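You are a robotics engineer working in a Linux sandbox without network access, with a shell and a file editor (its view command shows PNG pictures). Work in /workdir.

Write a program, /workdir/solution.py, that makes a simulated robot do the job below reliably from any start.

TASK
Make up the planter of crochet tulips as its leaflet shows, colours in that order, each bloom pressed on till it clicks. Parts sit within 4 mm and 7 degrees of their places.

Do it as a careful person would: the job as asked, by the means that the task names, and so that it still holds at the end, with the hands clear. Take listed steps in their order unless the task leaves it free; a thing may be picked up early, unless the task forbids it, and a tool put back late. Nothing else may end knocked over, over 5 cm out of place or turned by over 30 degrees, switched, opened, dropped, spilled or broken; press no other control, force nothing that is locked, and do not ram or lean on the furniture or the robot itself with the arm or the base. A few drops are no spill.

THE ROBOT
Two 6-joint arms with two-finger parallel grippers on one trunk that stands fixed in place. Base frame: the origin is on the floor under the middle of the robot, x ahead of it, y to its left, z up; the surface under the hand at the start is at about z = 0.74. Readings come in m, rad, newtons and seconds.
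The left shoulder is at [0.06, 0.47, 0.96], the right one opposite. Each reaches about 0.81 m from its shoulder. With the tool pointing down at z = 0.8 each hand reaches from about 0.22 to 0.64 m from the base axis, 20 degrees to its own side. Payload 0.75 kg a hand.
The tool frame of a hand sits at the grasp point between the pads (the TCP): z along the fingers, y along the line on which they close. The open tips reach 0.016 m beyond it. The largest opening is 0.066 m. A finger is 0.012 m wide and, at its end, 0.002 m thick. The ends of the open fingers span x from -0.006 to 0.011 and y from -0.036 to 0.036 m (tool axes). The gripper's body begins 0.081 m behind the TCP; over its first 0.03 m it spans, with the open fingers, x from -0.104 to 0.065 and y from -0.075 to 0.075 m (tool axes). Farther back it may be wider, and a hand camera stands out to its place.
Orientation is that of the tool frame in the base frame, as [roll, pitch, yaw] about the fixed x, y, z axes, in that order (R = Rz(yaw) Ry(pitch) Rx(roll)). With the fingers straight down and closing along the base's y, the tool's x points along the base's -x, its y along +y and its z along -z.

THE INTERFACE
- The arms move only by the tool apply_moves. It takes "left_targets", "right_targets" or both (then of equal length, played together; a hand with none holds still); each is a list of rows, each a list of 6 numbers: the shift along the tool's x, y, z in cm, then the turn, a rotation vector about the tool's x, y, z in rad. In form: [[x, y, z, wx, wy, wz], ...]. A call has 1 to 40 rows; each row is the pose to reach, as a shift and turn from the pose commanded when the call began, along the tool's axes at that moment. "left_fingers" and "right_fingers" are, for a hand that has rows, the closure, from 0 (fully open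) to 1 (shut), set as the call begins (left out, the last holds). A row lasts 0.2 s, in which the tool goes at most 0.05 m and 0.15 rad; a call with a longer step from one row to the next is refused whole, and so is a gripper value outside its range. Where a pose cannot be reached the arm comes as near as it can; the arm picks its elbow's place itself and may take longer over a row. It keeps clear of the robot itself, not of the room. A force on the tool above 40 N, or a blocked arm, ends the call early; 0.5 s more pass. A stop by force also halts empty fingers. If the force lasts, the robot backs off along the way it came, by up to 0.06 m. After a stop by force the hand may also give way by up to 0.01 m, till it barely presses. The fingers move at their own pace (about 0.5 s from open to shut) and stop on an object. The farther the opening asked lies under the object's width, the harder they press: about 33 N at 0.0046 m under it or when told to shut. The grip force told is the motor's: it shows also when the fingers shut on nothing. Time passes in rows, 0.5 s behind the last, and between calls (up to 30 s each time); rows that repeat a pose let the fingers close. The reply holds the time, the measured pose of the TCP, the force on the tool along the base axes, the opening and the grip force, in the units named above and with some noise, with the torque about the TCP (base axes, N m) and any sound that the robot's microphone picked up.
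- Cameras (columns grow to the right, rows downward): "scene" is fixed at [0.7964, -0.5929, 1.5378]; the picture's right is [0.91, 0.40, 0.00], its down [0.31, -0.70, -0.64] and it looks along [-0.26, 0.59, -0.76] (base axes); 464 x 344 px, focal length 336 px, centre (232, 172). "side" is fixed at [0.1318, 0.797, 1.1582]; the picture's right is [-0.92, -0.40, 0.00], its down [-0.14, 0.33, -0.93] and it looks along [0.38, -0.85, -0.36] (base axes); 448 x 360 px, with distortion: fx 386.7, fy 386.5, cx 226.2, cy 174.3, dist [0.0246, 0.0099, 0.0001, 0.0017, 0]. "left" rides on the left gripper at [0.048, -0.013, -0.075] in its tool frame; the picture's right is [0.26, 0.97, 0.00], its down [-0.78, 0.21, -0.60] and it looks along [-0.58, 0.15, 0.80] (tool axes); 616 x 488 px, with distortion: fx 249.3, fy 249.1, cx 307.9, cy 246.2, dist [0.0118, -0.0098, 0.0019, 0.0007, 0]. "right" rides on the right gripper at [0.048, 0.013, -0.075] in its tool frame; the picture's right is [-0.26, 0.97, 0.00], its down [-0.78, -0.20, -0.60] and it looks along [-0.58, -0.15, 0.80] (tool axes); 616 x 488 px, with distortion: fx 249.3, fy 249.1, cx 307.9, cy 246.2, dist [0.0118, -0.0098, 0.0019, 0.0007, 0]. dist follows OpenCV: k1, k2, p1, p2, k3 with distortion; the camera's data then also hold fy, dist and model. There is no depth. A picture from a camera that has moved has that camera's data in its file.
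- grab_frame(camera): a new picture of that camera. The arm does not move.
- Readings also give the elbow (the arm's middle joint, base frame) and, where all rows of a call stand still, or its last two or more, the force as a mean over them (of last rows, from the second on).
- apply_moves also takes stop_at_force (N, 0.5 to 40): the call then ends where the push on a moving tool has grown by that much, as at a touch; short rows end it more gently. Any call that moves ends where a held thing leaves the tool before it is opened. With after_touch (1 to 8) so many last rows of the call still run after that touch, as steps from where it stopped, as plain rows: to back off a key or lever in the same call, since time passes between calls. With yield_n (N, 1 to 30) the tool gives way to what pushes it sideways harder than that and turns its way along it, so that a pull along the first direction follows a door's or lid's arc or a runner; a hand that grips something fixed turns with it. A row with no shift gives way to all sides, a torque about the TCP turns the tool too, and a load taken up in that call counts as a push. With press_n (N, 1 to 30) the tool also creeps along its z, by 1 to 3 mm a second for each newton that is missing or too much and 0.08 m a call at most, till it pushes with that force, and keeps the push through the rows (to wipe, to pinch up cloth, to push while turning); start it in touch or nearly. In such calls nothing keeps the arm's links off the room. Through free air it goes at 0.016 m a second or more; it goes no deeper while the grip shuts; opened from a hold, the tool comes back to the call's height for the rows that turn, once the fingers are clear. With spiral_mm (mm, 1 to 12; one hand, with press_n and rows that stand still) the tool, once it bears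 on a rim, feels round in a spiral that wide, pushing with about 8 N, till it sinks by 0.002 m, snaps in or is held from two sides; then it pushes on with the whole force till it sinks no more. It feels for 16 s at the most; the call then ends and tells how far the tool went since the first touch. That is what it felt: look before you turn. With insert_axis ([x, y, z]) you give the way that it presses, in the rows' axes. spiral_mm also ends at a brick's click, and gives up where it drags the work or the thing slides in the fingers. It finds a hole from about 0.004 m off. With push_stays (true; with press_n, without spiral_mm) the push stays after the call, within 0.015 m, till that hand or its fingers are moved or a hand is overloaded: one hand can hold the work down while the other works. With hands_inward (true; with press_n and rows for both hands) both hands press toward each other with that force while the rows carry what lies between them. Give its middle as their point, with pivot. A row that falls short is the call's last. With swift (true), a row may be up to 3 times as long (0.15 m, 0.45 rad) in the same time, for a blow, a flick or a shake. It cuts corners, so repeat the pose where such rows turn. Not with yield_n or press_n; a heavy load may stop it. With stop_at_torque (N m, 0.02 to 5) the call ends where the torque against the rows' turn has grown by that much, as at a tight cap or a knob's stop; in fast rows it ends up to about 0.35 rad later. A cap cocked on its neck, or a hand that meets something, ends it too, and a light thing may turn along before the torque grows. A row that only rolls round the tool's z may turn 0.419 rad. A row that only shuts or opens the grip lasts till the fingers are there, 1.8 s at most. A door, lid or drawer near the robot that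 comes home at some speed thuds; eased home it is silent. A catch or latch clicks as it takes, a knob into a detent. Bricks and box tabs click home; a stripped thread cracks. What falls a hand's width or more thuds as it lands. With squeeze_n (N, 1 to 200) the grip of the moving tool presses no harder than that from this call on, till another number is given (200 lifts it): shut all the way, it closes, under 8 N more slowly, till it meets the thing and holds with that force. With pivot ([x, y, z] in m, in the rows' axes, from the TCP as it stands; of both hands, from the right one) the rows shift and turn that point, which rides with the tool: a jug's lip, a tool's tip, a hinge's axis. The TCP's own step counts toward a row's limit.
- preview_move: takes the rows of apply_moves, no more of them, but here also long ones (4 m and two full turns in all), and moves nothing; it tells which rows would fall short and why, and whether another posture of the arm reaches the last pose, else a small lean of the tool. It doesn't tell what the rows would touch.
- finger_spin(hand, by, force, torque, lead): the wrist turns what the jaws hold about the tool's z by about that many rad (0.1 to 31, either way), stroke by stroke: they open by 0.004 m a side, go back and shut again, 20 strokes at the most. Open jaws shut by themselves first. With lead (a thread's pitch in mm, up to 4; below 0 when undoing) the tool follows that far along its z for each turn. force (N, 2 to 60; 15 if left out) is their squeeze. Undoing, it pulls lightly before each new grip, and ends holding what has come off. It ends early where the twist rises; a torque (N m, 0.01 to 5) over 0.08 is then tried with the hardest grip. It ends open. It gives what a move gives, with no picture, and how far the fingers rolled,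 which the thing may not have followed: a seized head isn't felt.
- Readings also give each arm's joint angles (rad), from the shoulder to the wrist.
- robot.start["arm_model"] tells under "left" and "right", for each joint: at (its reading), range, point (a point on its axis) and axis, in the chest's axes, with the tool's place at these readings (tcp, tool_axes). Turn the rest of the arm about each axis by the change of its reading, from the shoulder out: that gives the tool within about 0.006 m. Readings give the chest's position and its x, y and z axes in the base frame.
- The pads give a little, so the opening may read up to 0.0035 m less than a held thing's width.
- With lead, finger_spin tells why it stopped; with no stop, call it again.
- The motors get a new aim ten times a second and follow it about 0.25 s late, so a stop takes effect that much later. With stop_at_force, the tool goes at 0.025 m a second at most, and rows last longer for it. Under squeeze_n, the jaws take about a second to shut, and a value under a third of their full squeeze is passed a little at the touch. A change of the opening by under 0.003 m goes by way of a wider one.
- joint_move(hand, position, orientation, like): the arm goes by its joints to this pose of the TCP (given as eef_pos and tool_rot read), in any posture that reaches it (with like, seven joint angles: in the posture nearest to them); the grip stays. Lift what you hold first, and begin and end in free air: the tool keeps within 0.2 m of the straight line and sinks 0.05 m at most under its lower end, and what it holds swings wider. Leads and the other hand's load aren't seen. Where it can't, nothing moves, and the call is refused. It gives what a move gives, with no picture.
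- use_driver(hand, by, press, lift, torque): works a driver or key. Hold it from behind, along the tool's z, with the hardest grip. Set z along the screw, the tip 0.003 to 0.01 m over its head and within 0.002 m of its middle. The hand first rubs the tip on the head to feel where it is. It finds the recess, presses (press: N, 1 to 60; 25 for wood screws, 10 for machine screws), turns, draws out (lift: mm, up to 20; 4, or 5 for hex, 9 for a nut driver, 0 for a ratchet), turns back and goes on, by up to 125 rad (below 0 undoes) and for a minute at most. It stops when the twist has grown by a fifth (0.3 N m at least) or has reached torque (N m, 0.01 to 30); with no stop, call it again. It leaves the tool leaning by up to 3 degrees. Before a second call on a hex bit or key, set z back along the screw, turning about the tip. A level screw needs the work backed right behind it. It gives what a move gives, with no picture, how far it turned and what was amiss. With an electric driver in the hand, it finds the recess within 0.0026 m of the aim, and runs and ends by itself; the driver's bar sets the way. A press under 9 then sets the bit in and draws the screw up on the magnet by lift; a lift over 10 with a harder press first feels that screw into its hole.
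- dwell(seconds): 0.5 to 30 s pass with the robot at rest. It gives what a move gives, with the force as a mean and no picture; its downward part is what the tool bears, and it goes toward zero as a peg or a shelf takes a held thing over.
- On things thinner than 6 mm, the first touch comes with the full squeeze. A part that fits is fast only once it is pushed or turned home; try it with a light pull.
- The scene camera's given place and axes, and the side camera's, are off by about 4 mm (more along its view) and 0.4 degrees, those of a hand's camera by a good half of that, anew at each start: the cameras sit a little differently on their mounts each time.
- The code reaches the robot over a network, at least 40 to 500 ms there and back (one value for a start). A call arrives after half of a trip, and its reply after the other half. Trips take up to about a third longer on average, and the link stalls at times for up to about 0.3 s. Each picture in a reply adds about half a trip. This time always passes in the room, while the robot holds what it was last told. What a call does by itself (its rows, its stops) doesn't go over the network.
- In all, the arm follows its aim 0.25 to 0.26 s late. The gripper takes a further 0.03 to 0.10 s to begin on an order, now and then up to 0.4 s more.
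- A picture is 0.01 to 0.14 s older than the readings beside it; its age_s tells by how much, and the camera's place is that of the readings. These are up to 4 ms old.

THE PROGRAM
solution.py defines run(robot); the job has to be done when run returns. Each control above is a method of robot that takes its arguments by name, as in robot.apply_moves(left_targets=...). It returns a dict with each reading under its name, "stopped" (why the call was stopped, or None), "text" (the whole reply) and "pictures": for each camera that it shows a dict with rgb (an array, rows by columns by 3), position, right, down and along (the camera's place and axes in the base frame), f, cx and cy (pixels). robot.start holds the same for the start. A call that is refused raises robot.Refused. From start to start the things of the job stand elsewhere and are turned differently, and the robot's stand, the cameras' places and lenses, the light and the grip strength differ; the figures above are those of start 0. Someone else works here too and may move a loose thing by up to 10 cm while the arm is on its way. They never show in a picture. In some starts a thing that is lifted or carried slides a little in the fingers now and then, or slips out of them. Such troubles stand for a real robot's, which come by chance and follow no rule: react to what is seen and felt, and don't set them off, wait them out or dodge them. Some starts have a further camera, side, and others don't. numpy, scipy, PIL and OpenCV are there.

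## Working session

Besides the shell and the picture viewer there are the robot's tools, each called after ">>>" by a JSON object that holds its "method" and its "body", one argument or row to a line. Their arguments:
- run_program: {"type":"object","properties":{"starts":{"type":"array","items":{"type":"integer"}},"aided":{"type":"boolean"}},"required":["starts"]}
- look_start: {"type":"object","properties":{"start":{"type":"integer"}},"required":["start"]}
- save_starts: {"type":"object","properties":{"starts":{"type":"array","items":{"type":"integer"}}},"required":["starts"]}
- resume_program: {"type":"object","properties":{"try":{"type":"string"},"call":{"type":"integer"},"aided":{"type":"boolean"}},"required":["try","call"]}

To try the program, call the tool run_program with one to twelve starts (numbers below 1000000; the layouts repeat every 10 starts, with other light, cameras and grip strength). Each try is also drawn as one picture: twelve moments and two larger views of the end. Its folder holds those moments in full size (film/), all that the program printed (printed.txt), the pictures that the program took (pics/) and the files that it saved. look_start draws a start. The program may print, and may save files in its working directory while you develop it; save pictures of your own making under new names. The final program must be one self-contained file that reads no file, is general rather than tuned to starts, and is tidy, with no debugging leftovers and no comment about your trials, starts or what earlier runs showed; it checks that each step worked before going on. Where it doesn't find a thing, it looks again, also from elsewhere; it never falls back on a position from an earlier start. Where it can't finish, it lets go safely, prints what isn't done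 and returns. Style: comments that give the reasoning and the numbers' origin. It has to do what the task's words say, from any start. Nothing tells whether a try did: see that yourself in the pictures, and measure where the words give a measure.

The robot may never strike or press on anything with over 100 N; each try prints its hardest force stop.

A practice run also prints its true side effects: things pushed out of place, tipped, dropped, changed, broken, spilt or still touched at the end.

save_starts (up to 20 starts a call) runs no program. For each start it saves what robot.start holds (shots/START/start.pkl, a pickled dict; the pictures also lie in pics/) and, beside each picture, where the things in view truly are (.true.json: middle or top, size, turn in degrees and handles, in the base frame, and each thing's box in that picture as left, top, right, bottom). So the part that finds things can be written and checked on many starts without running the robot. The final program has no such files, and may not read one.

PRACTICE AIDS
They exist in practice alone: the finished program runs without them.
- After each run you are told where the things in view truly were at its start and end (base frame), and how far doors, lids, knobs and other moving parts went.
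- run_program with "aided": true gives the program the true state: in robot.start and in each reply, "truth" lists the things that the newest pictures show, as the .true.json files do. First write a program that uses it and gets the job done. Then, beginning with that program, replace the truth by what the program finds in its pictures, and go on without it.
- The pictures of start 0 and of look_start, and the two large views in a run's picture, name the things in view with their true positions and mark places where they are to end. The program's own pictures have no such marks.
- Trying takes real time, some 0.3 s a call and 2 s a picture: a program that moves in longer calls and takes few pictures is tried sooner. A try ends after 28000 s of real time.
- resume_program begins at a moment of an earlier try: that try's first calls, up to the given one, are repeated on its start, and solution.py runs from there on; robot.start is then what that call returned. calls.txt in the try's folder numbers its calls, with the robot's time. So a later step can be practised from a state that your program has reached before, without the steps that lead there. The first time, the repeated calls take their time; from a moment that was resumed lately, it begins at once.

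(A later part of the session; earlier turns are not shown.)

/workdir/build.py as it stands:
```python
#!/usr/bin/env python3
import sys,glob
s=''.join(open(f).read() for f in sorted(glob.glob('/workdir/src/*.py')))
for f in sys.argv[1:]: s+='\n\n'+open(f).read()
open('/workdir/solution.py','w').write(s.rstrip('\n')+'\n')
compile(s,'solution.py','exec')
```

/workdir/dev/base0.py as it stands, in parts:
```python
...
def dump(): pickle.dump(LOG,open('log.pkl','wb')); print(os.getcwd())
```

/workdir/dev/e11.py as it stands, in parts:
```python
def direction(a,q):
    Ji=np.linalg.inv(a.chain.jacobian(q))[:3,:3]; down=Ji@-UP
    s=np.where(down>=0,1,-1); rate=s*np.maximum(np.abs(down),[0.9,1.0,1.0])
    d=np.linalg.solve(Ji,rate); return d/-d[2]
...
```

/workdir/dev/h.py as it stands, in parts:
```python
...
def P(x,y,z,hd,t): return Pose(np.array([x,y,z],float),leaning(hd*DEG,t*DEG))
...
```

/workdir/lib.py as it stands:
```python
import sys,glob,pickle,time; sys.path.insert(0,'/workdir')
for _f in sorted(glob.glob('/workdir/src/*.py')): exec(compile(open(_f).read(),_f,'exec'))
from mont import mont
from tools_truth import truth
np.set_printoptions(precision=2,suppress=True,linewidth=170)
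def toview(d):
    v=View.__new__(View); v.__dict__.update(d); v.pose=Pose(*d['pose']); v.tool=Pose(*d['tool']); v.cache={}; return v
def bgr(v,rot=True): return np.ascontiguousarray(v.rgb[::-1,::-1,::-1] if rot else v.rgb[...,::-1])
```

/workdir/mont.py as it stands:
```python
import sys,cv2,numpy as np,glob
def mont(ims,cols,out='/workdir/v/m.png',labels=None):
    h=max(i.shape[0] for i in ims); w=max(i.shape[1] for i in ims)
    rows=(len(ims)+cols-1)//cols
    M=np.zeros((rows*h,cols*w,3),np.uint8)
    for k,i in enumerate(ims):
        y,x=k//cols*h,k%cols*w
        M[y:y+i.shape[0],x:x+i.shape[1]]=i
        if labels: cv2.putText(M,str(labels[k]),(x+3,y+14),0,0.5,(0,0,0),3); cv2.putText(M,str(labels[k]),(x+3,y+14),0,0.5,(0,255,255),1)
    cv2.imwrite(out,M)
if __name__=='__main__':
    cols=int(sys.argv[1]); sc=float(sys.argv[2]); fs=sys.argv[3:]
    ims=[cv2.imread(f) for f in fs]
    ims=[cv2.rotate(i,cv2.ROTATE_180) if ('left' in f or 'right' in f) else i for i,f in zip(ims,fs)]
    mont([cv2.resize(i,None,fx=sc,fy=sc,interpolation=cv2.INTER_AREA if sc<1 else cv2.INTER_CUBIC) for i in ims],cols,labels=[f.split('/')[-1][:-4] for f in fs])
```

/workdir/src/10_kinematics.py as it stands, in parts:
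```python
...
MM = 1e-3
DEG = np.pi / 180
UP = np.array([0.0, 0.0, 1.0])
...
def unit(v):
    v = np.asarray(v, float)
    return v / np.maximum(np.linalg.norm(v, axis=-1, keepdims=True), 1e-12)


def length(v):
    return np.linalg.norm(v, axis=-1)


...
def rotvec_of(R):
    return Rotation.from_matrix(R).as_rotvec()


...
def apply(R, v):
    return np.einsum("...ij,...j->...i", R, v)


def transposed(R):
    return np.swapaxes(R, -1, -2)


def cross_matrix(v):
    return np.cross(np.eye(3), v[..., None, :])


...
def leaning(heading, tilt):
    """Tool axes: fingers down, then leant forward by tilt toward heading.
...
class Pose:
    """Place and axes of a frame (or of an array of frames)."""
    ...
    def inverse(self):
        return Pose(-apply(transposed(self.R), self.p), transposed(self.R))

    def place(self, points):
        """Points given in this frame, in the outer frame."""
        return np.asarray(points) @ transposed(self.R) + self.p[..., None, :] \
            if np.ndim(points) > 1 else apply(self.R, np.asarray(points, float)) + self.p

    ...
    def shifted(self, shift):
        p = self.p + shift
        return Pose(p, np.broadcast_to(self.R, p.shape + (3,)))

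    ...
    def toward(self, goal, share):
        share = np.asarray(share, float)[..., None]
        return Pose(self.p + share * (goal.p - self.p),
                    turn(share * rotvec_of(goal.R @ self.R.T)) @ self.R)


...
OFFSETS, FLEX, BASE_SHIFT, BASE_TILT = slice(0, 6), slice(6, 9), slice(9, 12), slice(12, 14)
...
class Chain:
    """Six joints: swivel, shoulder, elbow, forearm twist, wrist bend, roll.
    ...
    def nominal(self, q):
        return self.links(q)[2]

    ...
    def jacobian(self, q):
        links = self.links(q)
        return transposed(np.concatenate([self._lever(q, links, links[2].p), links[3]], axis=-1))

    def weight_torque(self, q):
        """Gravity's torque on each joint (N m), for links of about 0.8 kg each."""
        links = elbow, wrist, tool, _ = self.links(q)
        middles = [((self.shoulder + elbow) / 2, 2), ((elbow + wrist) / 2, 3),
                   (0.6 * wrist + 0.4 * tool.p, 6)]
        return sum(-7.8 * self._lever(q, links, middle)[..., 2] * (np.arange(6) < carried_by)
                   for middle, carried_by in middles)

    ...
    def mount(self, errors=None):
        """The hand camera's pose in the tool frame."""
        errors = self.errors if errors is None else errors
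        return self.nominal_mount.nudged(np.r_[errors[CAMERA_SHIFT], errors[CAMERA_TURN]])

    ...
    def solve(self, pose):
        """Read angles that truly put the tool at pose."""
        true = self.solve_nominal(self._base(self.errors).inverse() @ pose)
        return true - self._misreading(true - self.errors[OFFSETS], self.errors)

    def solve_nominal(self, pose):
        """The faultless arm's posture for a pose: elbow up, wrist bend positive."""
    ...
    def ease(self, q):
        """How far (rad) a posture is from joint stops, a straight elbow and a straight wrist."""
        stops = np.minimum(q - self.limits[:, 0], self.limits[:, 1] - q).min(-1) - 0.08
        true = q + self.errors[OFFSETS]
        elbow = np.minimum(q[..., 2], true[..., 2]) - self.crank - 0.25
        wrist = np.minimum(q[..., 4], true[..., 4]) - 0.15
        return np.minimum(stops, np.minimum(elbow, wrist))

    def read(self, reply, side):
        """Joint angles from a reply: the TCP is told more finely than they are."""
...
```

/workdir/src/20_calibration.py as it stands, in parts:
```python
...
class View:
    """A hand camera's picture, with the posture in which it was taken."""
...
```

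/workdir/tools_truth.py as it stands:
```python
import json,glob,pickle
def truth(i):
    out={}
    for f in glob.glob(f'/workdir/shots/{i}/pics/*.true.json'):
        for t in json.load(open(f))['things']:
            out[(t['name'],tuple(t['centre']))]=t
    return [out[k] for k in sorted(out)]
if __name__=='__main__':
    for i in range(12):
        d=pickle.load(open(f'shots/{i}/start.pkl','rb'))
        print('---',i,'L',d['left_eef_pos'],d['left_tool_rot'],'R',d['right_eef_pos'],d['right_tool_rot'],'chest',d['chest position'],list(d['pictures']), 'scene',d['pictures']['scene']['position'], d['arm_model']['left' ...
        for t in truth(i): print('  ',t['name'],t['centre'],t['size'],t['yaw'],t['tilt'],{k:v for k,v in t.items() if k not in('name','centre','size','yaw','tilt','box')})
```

View /workdir/v/m.png

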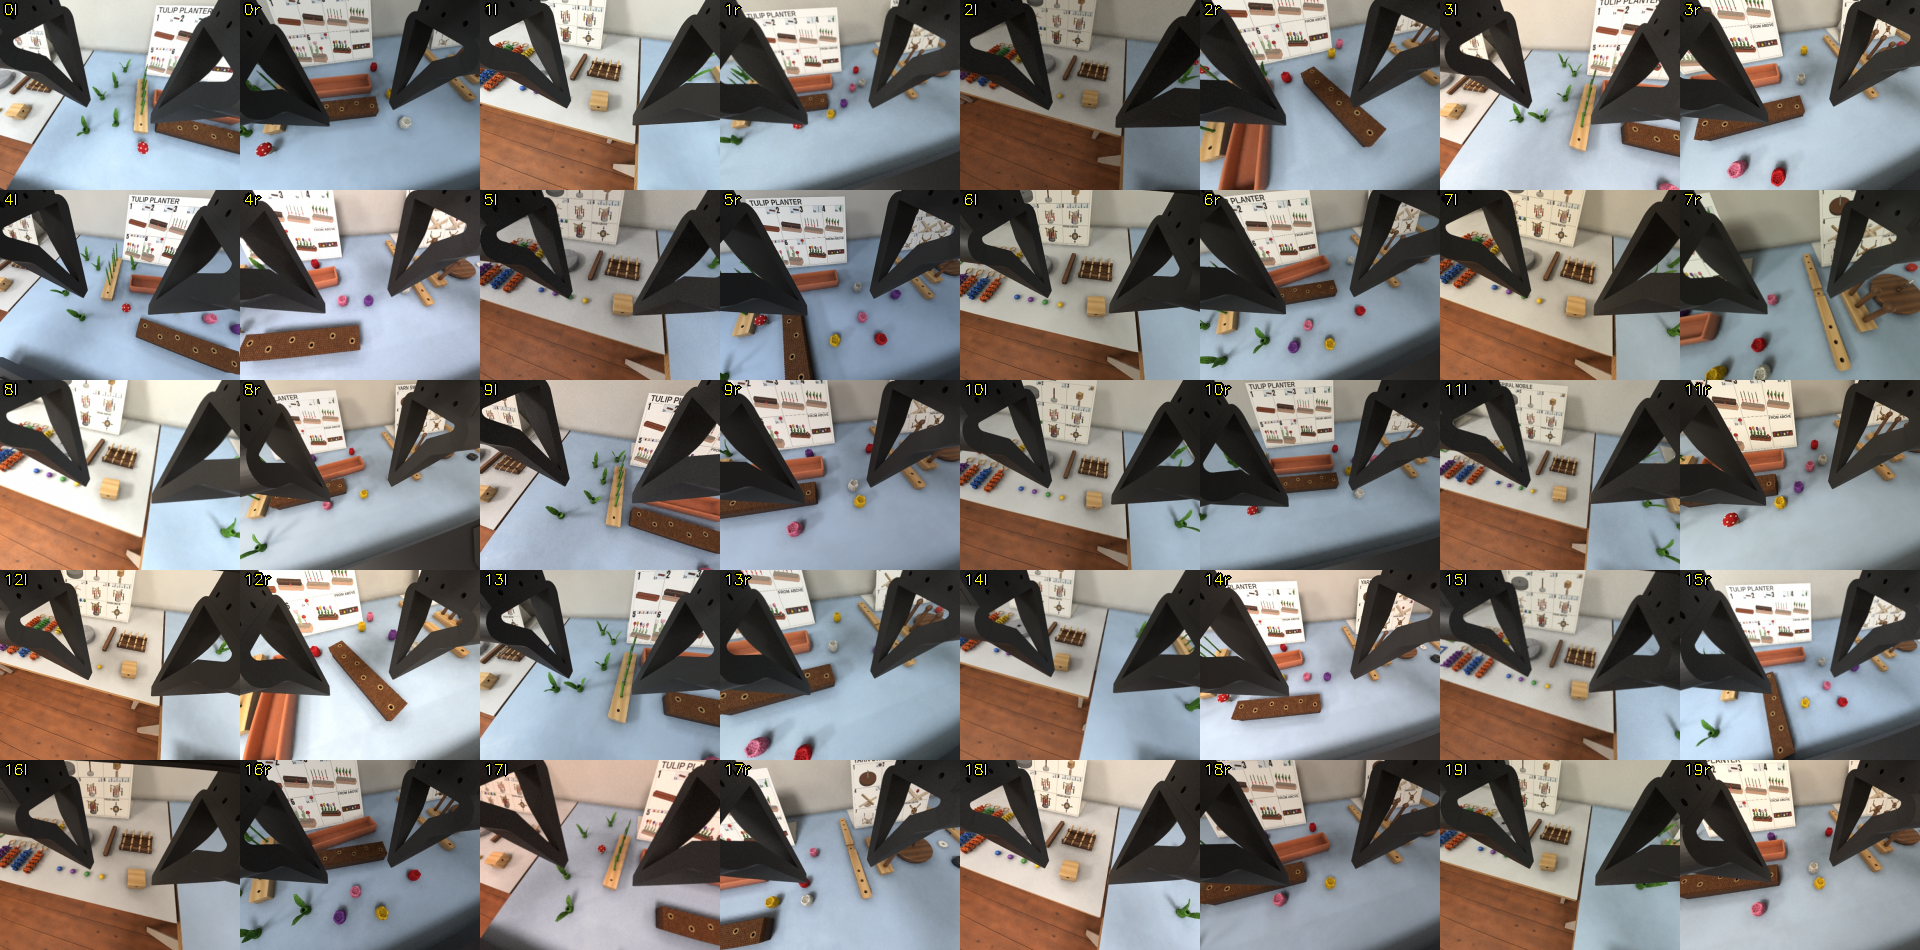

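```bash
cd /workdir && df -h . | tail -1 && cp -r src dev/src_old && cat > src/30_arm.py <<'EOF'


# ----------------------------------------------------------------------------
# Moving a soft, sticky arm precisely
# ----------------------------------------------------------------------------

class Trouble(Exception):
    """A step that did not work; the caller may look again and retry."""


FULL_OPENING = 66 * MM

# A joint rests below its aim by SAG for each N m of weight on it, and friction
# holds it back by STICK plus STICK_BY_LOAD for each N m. It yields by GIVE for
# each N m of a push. All are in rad, measured as aim minus reading.
SAG = np.array([0, 3.0, 2.9, 16, 12, 0]) * 1e-3
STICK = np.array([4.0, 3.5, 3.0, 2, 2, 4]) * 1e-3
STICK_BY_LOAD = np.array([0, 1.3, 1.2, 0, 0, 0]) * 1e-3
GIVE = np.array([3.0, 4.0, 3.7, 16, 11, 40]) * 1e-3


class Arm:
    """One arm, steered through the aims of its joints so as to allow for their lag."""

    def __init__(self, link, side):
        self.link, self.side = link, side
        self.chain = Chain(link.robot.start, side)
        self.update(link.robot.start)
        self.trim = np.zeros((2, 6))  # learnt lag beyond the model, going down and going up
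        self.lose_aim()

    def update(self, reply):
        self.q = self.chain.read(reply, self.side)
        self.opening = reply[self.side + "_gripper_width"]

    @property
    def tool(self):
        return self.chain.tool(self.q)

    def aims(self, q, way=0):
        """The aims that bring the joints to q, going up (way 1), down (-1) or resting (0)."""
        load = self.chain.weight_torque(q)
        trim = (self.trim[0] * (1 - way) + self.trim[1] * (1 + way)) / 2
        return q - SAG * load + way * (STICK + STICK_BY_LOAD * np.abs(load)) + trim

    def lose_aim(self):
        """Rows count from the commanded pose, which after a stop can only be guessed."""
        self.aim, self.aim_known = self.aims(self.q), False

    def regain_aim(self):
        """joint_move takes an absolute pose, so it makes the commanded pose known again."""
        aim = self.aims(self.q)
        pose = self.chain.nominal(aim)
        try:
            reply = self.link.call("joint_move", hand=self.side, position=pose.p.tolist(),
                                   orientation=Rotation.from_matrix(pose.R).as_euler("xyz").tolist(),
                                   like=np.insert(aim * self.chain.sign, 2, 0.0).tolist())
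        except self.link.robot.Refused:
            return
        self.aim, self.aim_known = aim, not reply["stopped"]

    def _rows(self, poses, **options):
        """Command poses of the faultless arm's tool, 40 at the most."""
        rows = self.chain.nominal(self.aim).inverse() @ poses
        reply = self.link.call("apply_moves", **options, **{
            self.side + "_targets": np.c_[rows.p * 100, rotvec_of(rows.R).round(9)].tolist()})
        self.aim = self.chain.solve_nominal(poses[-1])
        if reply["stopped"]:
            self.lose_aim()
            raise Trouble(f"the {self.side} arm was stopped: {reply['stopped']}")

    def send(self, aims):
        lead_in = int(np.abs(aims[0] - self.aim).max() / 0.03)
        aims = np.vstack([np.linspace(self.aim, aims[0], lead_in + 2)[1:-1], aims])
        for first in range(0, len(aims), 40):
            self._rows(self.chain.nominal(aims[first:first + 40]))

    def _paced(self, path, stride):
        """The path cut into rows within their limits, with a gentle start and end."""
        pose = self.chain.nominal(path)
        effort = np.max([length(np.diff(pose.p, axis=0)) / stride,
                         length(rotvec_of(pose.R[1:] @ transposed(pose.R[:-1]))) / 0.11,
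                         np.abs(np.diff(path, axis=0)).max(1) / 0.15], axis=0)
        done = np.r_[0, np.cumsum(effort + 1e-9)]
        rows = np.arange(np.ceil(done[-1]) + 1) + 0.5
        share = np.cumsum(np.minimum(1, np.minimum(rows, rows[::-1])))
        marks = np.r_[0, share / share[-1]] * done[-1]
        return np.stack([np.interp(marks, done, joint) for joint in path.T], axis=1)

    def follow(self, path, stride=0.03, relax=True, learn=True):
        """Go through these postures, by stride a row.

        A joint that is held by friction slowly creeps on to its aim, so at the
        end the aims are relaxed to the middle of the friction band.
        """
        path = self._paced(np.vstack([self.q, path]), stride)
        way = np.clip(np.diff(path, axis=0) / 0.05e-3, -1, 1)
        aims = self.aims(path[1:], way)
        self.send(np.vstack([aims, aims[-1], aims[-1]] + [self.aims(path[-1])] * relax))
        miss = path[-1] - self.q
        if np.abs(miss).max() > 0.08:  # far more than friction and load explain
            self.lose_aim()
            raise Trouble(f"the {self.side} arm did not arrive")
        if learn:
            lesson = np.clip(miss, -0.01, 0.01) * (np.abs(way[-1]) == 1)
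            self.trim += lesson * (0.5 + 0.25 * np.outer([-1, 1], way[-1]))
            self.trim = np.clip(self.trim, -0.03, 0.03)

    def straight(self, goal, stride=0.01, **options):
        path = self.chain.solve(self.tool.toward(goal, np.linspace(0, 1, 16)[1:]))
        if self.chain.ease(path[-1]) < -0.1 or np.abs(np.diff(path, axis=0)).max() > 0.5:
            raise Trouble(f"the {self.side} arm can't go straight there")
        self.follow(path, stride, **options)

    def slide(self, shift, stride=0.003):
        """Shift the aim without any turn, which would add a jitter of some mrad."""
        rows = int(np.clip(np.ceil(length(shift) / stride), 2, 39))
        share = np.r_[np.arange(1, rows + 1), rows] / rows
        self._rows(self.chain.nominal(self.aim).shifted(share[:, None] * shift))

    def _speeds(self, point):
        """How a point that rides with the tool moves with each joint."""
        J = self.chain.jacobian(self.q + self.chain.errors[OFFSETS])
        return J[:3] - cross_matrix(self.tool.R @ point) @ J[3:]

    def settle(self, goal, point, tolerance, tries=5):
        """Nudge the arm till a point that rides with the tool is at goal.

        Each joint is taken as a hinge with play: it stays put till its aim has
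        left the friction band. The band is taken narrow so as to fall short.
        """
        for _ in range(tries):
            wanted, shift = goal - self.tool.place(point), np.zeros(3)
            if length(wanted) < tolerance:
                break
            low = np.minimum(self.aims(self.q, -0.8), self.aim)
            high = np.maximum(self.aims(self.q, 0.8), self.aim)
            by_shift, speeds = np.linalg.inv(self.chain.jacobian(self.aim))[:, :3], self._speeds(point)
            for _ in range(60):
                aim = self.aim + by_shift @ shift
                shift += 0.6 * (wanted - speeds @ (aim - np.clip(aim, low, high)))
            self.slide(shift)
        return length(goal - self.tool.place(point))

    def come_down_to(self, pose, points, tolerance):
        """Arrive at pose from above with these points of the tool on their plumb lines.

        Each arrival scatters by about 1 mm, but the readings show by how much,
        and from there a short way straight down drifts by only a third of that.
        So the hand bobs up and comes down again till an arrival is good.
        """
        bias = np.zeros(3)
        for attempt in range(14):
            bob = pose.shifted(bias + np.outer([8, 4, 0], UP) * MM)
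            self.follow(self.chain.solve(bob), stride=0.004, relax=False, learn=attempt % 4 == 0)
            miss = pose.place(points) - self.tool.place(points)
            if length(miss[:, :2]).max() < tolerance * (1 + attempt / 10) and abs(miss[:, 2].mean()) < 1.5 * MM:
                return
            bias += 0.5 * miss.mean(0) * (attempt % 4 > 0)

    def lower(self, point, bottom, force, step, done=lambda: False):
        """Take a point of the tool straight down to bottom, pushing with force at the most.

        Aiming deeper would make a blocked tool skid sideways, as the joints give
        unequally. So the way that is owed is turned into a force, and each joint
        is given its own share of that force.
        """
        start, lag = self.tool, self.aim - self.aims(self.q)
        top = start.place(point)
        wanted, drift = top[2], np.zeros(3)
        while not done():
            at, speeds = self.tool.place(point), self._speeds(point)
            owed = max(at[2] - wanted, 0)
            push = owed / (speeds[2] ** 2 @ GIVE)
            if push > force or at[2] < bottom[2] - 2 * MM:
                break
            advance = np.clip(at[2] - bottom[2], 3 * MM, step)
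            wanted -= advance
            drift[:2] += 0.5 * np.clip(bottom - at, -2 * MM, 2 * MM)[:2]
            drift = np.clip(drift, -4 * MM, 4 * MM)
            q = self.chain.solve(start.shifted(drift + UP * (wanted + owed - top[2])))
            aim = self.aims(q) + lag - GIVE * speeds[2] * push
            self.send(np.array([(self.aim + aim) / 2, aim, aim]))
        self.send(np.array([self.aims(self.q)] * 2))

    def fingers(self, opening, squeeze=200):
        closure = float(np.clip(1 - opening / FULL_OPENING, 0, 1))
        self._rows(self.chain.nominal(self.aim[None]), squeeze_n=squeeze, **{self.side + "_fingers": closure})

    def look(self):
        picture = self.link.call("grab_frame", camera=self.side)["pictures"][self.side]
        return View(picture, self.side, self.q, self.opening, self.chain)

    def looking(self, eye, at, lift=20 * DEG):
        """Tool poses from which the camera at eye sees at, lift off the fingers' direction.

        The open fingers hide the sides of the picture from about 22 degrees on.
        """
        gaze = unit(at - eye)
        R = leaning(np.arctan2(gaze[..., 1], gaze[..., 0]), np.arccos(-gaze[..., 2]) - lift)
        return Pose(eye - apply(R, self.chain.mount().p), R)


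class Link:
    """The robot's two arms, kept up to date by every reply."""

    def __init__(self, robot):
        self.robot = robot
        self.snaps = 0  # how many clicks the microphone has heard
        self.arms = {side: Arm(self, side) for side in ("left", "right")}

    def call(self, name, **arguments):
        reply = getattr(self.robot, name)(**arguments)
        self.snaps += sum("snap" in line or "click" in line
                          for line in reply["text"].splitlines() if line.startswith("heard"))
        for arm in self.arms.values():
            if arm.side + "_eef_pos" in reply:
                arm.update(reply)
        return reply


def finger_mask(view):
    m = cv2.GaussianBlur(view.rgb.max(2), (0, 0), 2) < 0.3 * np.percentile(view.rgb.max(2), 80)
    m[:150] = False
    return cv2.dilate(cv2.morphologyEx(m.astype(np.uint8), cv2.MORPH_OPEN, np.ones((15, 15))), np.ones((13, 13))) > 0
EOF
cat > dev/t.py <<'EOF'
exec(open('/workdir/lib.py').read())
class Rb: pass
for n in range(20):
    rb=Rb(); rb.start=pickle.load(open(f'shots/{n}/start.pkl','rb')); link=Link(rb)
    print(n,[ (a.tool.p.round(2).tolist(),a.q.round(1).tolist()) for a in link.arms.values()],link.arms['left'].chain.shoulder)
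print(link.arms['left'].chain.limits.T, link.arms['left'].chain.crank)
S=np.array([(.25,.45,1.10,.40,.45),(.45,.52,1.12,.64,.47),(.52,.33,1.10,.70,.28),(.30,.25,1.12,.48,.24),(.22,.30,1.10,.30,.14),(.38,.12,1.12,.56,.02),(.46,.16,1.06,.76,.0),(.55,.40,1.10,.50,.17),(.40,.55,1.10,.35,.34),(.28,.08,1.10,.40,-.06),(.35,.22,1.08,.50,.42),(.45,.30,1.15,.57,.08)])
for side,sg in (('left',1),('right',-1)):
    a=link.arms[side]; P=a.looking(S[:,:3]*[1,sg,1],np.c_[S[:,3:],np.full(len(S),.76)]*[1,sg,1],14*DEG); q=a.chain.solve(P)
    print(np.c_[P.p,q,a.chain.ease(q)])
EOF
python3 dev/t.py
```

```text
/dev/vda        252G  2.2G   79G   3% /
0 [([0.36, 0.22, 1.06], [-0.7, 0.1, 1.4, 0.0, 1.6, -0.7]), ([0.34, -0.1, 1.0], [0.9, 0.4, 1.2, 0.0, 1.5, 0.9])] [0.06 0.47 0.96]
1 [([0.28, 0.76, 0.97], [0.9, 0.1, 1.8, 0.0, 1.3, 0.9]), ([0.28, -0.06, 1.07], [1.1, 0.4, 1.0, 0.0, 1.8, 1.1])] [0.06 0.47 0.96]
2 [([0.24, 0.78, 1.01], [1.0, 0.0, 1.7, 0.0, 1.4, 1.0]), ([0.35, -0.01, 0.96], [1.0, 0.8, 0.7, 0.0, 1.7, 1.0])] [0.06 0.47 0.96]
3 [([0.37, 0.38, 1.02], [-0.3, -0.1, 1.8, 0.0, 1.4, -0.3]), ([0.35, -0.02, 0.98], [1.0, 0.7, 0.7, 0.0, 1.7, 1.0])] [0.06 0.47 0.96]
4 [([0.33, 0.26, 1.06], [-0.7, -0.1, 1.6, 0.0, 1.6, -0.7]), ([0.35, -0.07, 1.01], [1.0, 0.5, 1.0, 0.0, 1.6, 0.9])] [0.06 0.47 0.96]
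5 [([0.31, 0.73, 0.98], [0.8, 0.1, 1.8, 0.0, 1.4, 0.8]), ([0.33, -0.13, 1.05], [0.9, 0.3, 1.3, 0.0, 1.6, 0.9])] [0.06 0.47 0.96]
6 [([0.33, 0.71, 0.99], [0.7, 0.0, 1.7, 0.0, 1.4, 0.7]), ([0.32, -0.15, 1.06], [0.9, 0.2, 1.3, 0.0, 1.7, 0.9])] [0.06 0.47 0.96]
7 [([0.31, 0.73, 0.99], [0.8, 0.0, 1.7, 0.0, 1.4, 0.8]), ([0.5, -0.47, 0.99], [-0.0, 0.3, 1.4, 0.0, 1.5, -0.0])] [0.06 0.47 0.96]
8 [([0.31, 0.73, 0.99], [0.8, 0.1, 1.8, 0.0, 1.4, 0.8]), ([0.26, -0.12, 1.08], [1.0, 0.2, 1.3, 0.0, 1.7, 1.0])] [0.06 0.47 0.96]
9 [([0.41, 0.35, 1.06], [-0.3, 0.0, 1.5, -0.0, 1.6, -0.3]), ([0.34, -0.09, 0.98], [0.9, 0.4, 1.2, -0.0, 1.5, 0.9])] [0.06 0.47 0.96]
10 [([0.31, 0.73, 1.05], [0.8, 0.0, 1.6, 0.0, 1.6, 0.8]), ([0.28, -0.07, 1.07], [1.1, 0.4, 1.0, 0.0, 1.8, 1.1])] [0.06 0.47 0.96]
11 [([0.28, 0.76, 1.08], [0.9, 0.0, 1.5, 0.0, 1.7, 0.9]), ([0.34, -0.1, 0.98], [0.9, 0.4, 1.3, -0.0, 1.5, 0.9])] [0.06 0.47 0.96]
12 [([0.24, 0.78, 1.02], [1.0, 0.0, 1.7, 0.0, 1.5, 1.0]), ([0.35, -0.05, 0.96], [1.0, 0.6, 1.1, -0.0, 1.5, 1.0])] [0.06 0.47 0.96]
13 [([0.38, 0.38, 1.0], [-0.3, -0.1, 1.8, -0.0, 1.4, -0.3]), ([0.35, -0.05, 0.96], [1.0, 0.6, 1.0, 0.0, 1.5, 1.0])] [0.06 0.47 0.96]
14 [([0.24, 0.78, 1.0], [1.0, 0.0, 1.7, 0.0, 1.4, 1.0]), ([0.28, -0.06, 1.08], [1.1, 0.5, 0.9, 0.0, 1.8, 1.1])] [0.06 0.47 0.96]
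15 [([0.31, 0.73, 1.04], [0.8, 0.0, 1.6, 0.0, 1.5, 0.8]), ([0.28, -0.08, 1.08], [1.1, 0.3, 1.1, 0.0, 1.8, 1.1])] [0.06 0.47 0.96]
16 [([0.33, 0.71, 1.0], [0.7, 0.0, 1.7, -0.0, 1.4, 0.7]), ([0.33, -0.12, 1.0], [0.9, 0.3, 1.4, -0.0, 1.5, 0.9])] [0.06 0.47 0.96]
17 [([0.36, 0.21, 1.04], [-0.7, 0.1, 1.5, -0.0, 1.6, -0.7]), ([0.39, -0.47, 1.03], [-0.0, -0.1, 1.7, 0.0, 1.5, -0.0])] [0.06 0.47 0.96]
18 [([0.31, 0.73, 0.99], [0.8, 0.0, 1.7, 0.0, 1.4, 0.8]), ([0.33, -0.12, 1.0], [0.9, 0.3, 1.4, -0.0, 1.5, 0.9])] [0.06 0.47 0.96]
19 [([0.26, 0.77, 1.01], [1.0, 0.0, 1.7, -0.0, 1.4, 1.0]), ([0.34, -0.09, 1.0], [0.9, 0.4, 1.2, 0.0, 1.5, 0.9])] [0.06 0.47 0.96]
[[-3.05 -1.82  0.03 -3.05 -1.83 -3.05]
 [ 3.05  1.22  3.11  3.05  2.2   3.05]] 0.1959471656988848
[[ 0.31  0.46  1.03 -0.03 -0.47  2.12  0.01  1.32 -0.03  0.8 ]
 [ 0.52  0.52  1.06  0.14  0.18  1.37 -0.1   1.36  0.41  0.76]
 [ 0.59  0.33  1.04 -0.27  0.51  0.94 -0.    1.44  0.    0.49]
 [ 0.36  0.26  1.06 -0.68 -0.09  1.7   0.13  1.35 -0.64  0.77]
 [ 0.26  0.25  1.04 -0.79 -0.34  2.02 -0.08  1.24  0.34  0.88]
 [ 0.44  0.1   1.06 -0.8   0.46  0.95  0.08  1.47 -0.29  0.5 ]
 [ 0.54  0.13  1.03 -0.64  0.41  1.24  0.11  0.9  -0.2   0.73]
 [ 0.55  0.33  1.05 -0.14  0.57  0.82 -0.37  1.76  1.57  0.36]
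 [ 0.4   0.48  1.04  0.2   0.    1.66 -0.29  1.62  2.01  0.5 ]
 [ 0.33  0.04  1.04 -1.02  0.36  1.18  0.04  1.36 -0.16  0.73]
 [ 0.38  0.29  1.03 -0.73  0.05  1.67  0.42  1.47 -1.71  0.65]
 [ 0.49  0.25  1.09 -0.39  0.29  1.11 -0.2   1.49  0.67  0.63]]
[[ 0.31 -0.46  1.03  0.03 -0.48  2.12 -0.01  1.32  0.03  0.8 ]
 [ 0.52 -0.52  1.06 -0.14  0.17  1.37  0.1   1.36 -0.41  0.76]
 [ 0.59 -0.33  1.04  0.27  0.5   0.94  0.    1.44 -0.    0.5 ]
 [ 0.36 -0.26  1.06  0.68 -0.09  1.7  -0.13  1.35  0.64  0.77]
 [ 0.26 -0.25  1.04  0.79 -0.35  2.02  0.08  1.24 -0.34  0.88]
 [ 0.44 -0.1   1.06  0.8   0.45  0.95 -0.08  1.47  0.29  0.51]
 [ 0.54 -0.13  1.02  0.64  0.41  1.24 -0.11  0.9   0.2   0.74]
 [ 0.55 -0.33  1.05  0.14  0.57  0.82  0.37  1.76 -1.57  0.36]
 [ 0.4  -0.48  1.04 -0.2   0.    1.66  0.29  1.62 -2.01  0.5 ]
 [ 0.33 -0.04  1.04  1.02  0.35  1.18 -0.04  1.36  0.17  0.74]
 [ 0.38 -0.29  1.03  0.74  0.05  1.67 -0.42  1.47  1.71  0.65]
 [ 0.49 -0.25  1.09  0.39  0.28  1.12  0.2   1.49 -0.67  0.63]]
```

```bash
cd /workdir && cat > dev/s1.py <<'EOF'
import pickle,time
SURVEY = np.array([(.25, .45, 1.10, .40, .45), (.45, .52, 1.12, .64, .47), (.42, .50, 1.05, .45, .10),
                   (.55, .40, 1.10, .50, .17), (.52, .33, 1.10, .70, .28), (.46, .16, 1.06, .76, .00),
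                   (.38, .12, 1.12, .56, .02), (.28, .08, 1.10, .40, -.06), (.32, .14, 1.05, .70, .20),
                   (.35, .22, 1.08, .50, .42), (.30, .25, 1.12, .48, .24), (.22, .30, 1.10, .30, .14),
                   (.30, .42, 1.05, .62, .05)])
def run(robot):
    link=Link(robot); views=[]; t0=time.time()
    park={s:a.chain.solve(Pose(np.array([0.30,np.sign(a.chain.shoulder[1])*0.5,1.05]),leaning(0,0.1))) for s,a in link.arms.items()}
    for s,a in link.arms.items(): a.follow(np.linspace(a.q,park[s],20),learn=False); a.regain_aim(); print(a.aim_known)
    for s,a in link.arms.items():
        sg=np.array([1,np.sign(a.chain.shoulder[1]),1])
        for row in SURVEY:
            q=a.chain.solve(a.looking(row[:3]*sg,np.r_[row[3:],.76]*sg,14*DEG)); a.follow(np.linspace(a.q,q,20)); views.append(a.look())
        a.follow(np.linspace(a.q,park[s],20))
    print(robot.grab_frame(camera='left').keys())
    pickle.dump(dict(views=[v.__dict__|dict(cache={},pose=(v.pose.p,v.pose.R),tool=(v.tool.p,v.tool.R)) for v in views],start=robot.start),open('survey.pkl','wb'))
    print([ (a.trim*1e3).round().tolist() for a in link.arms.values()], time.time()-t0)
EOF
./build.py dev/s1.py
```

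```text
(no output)
```

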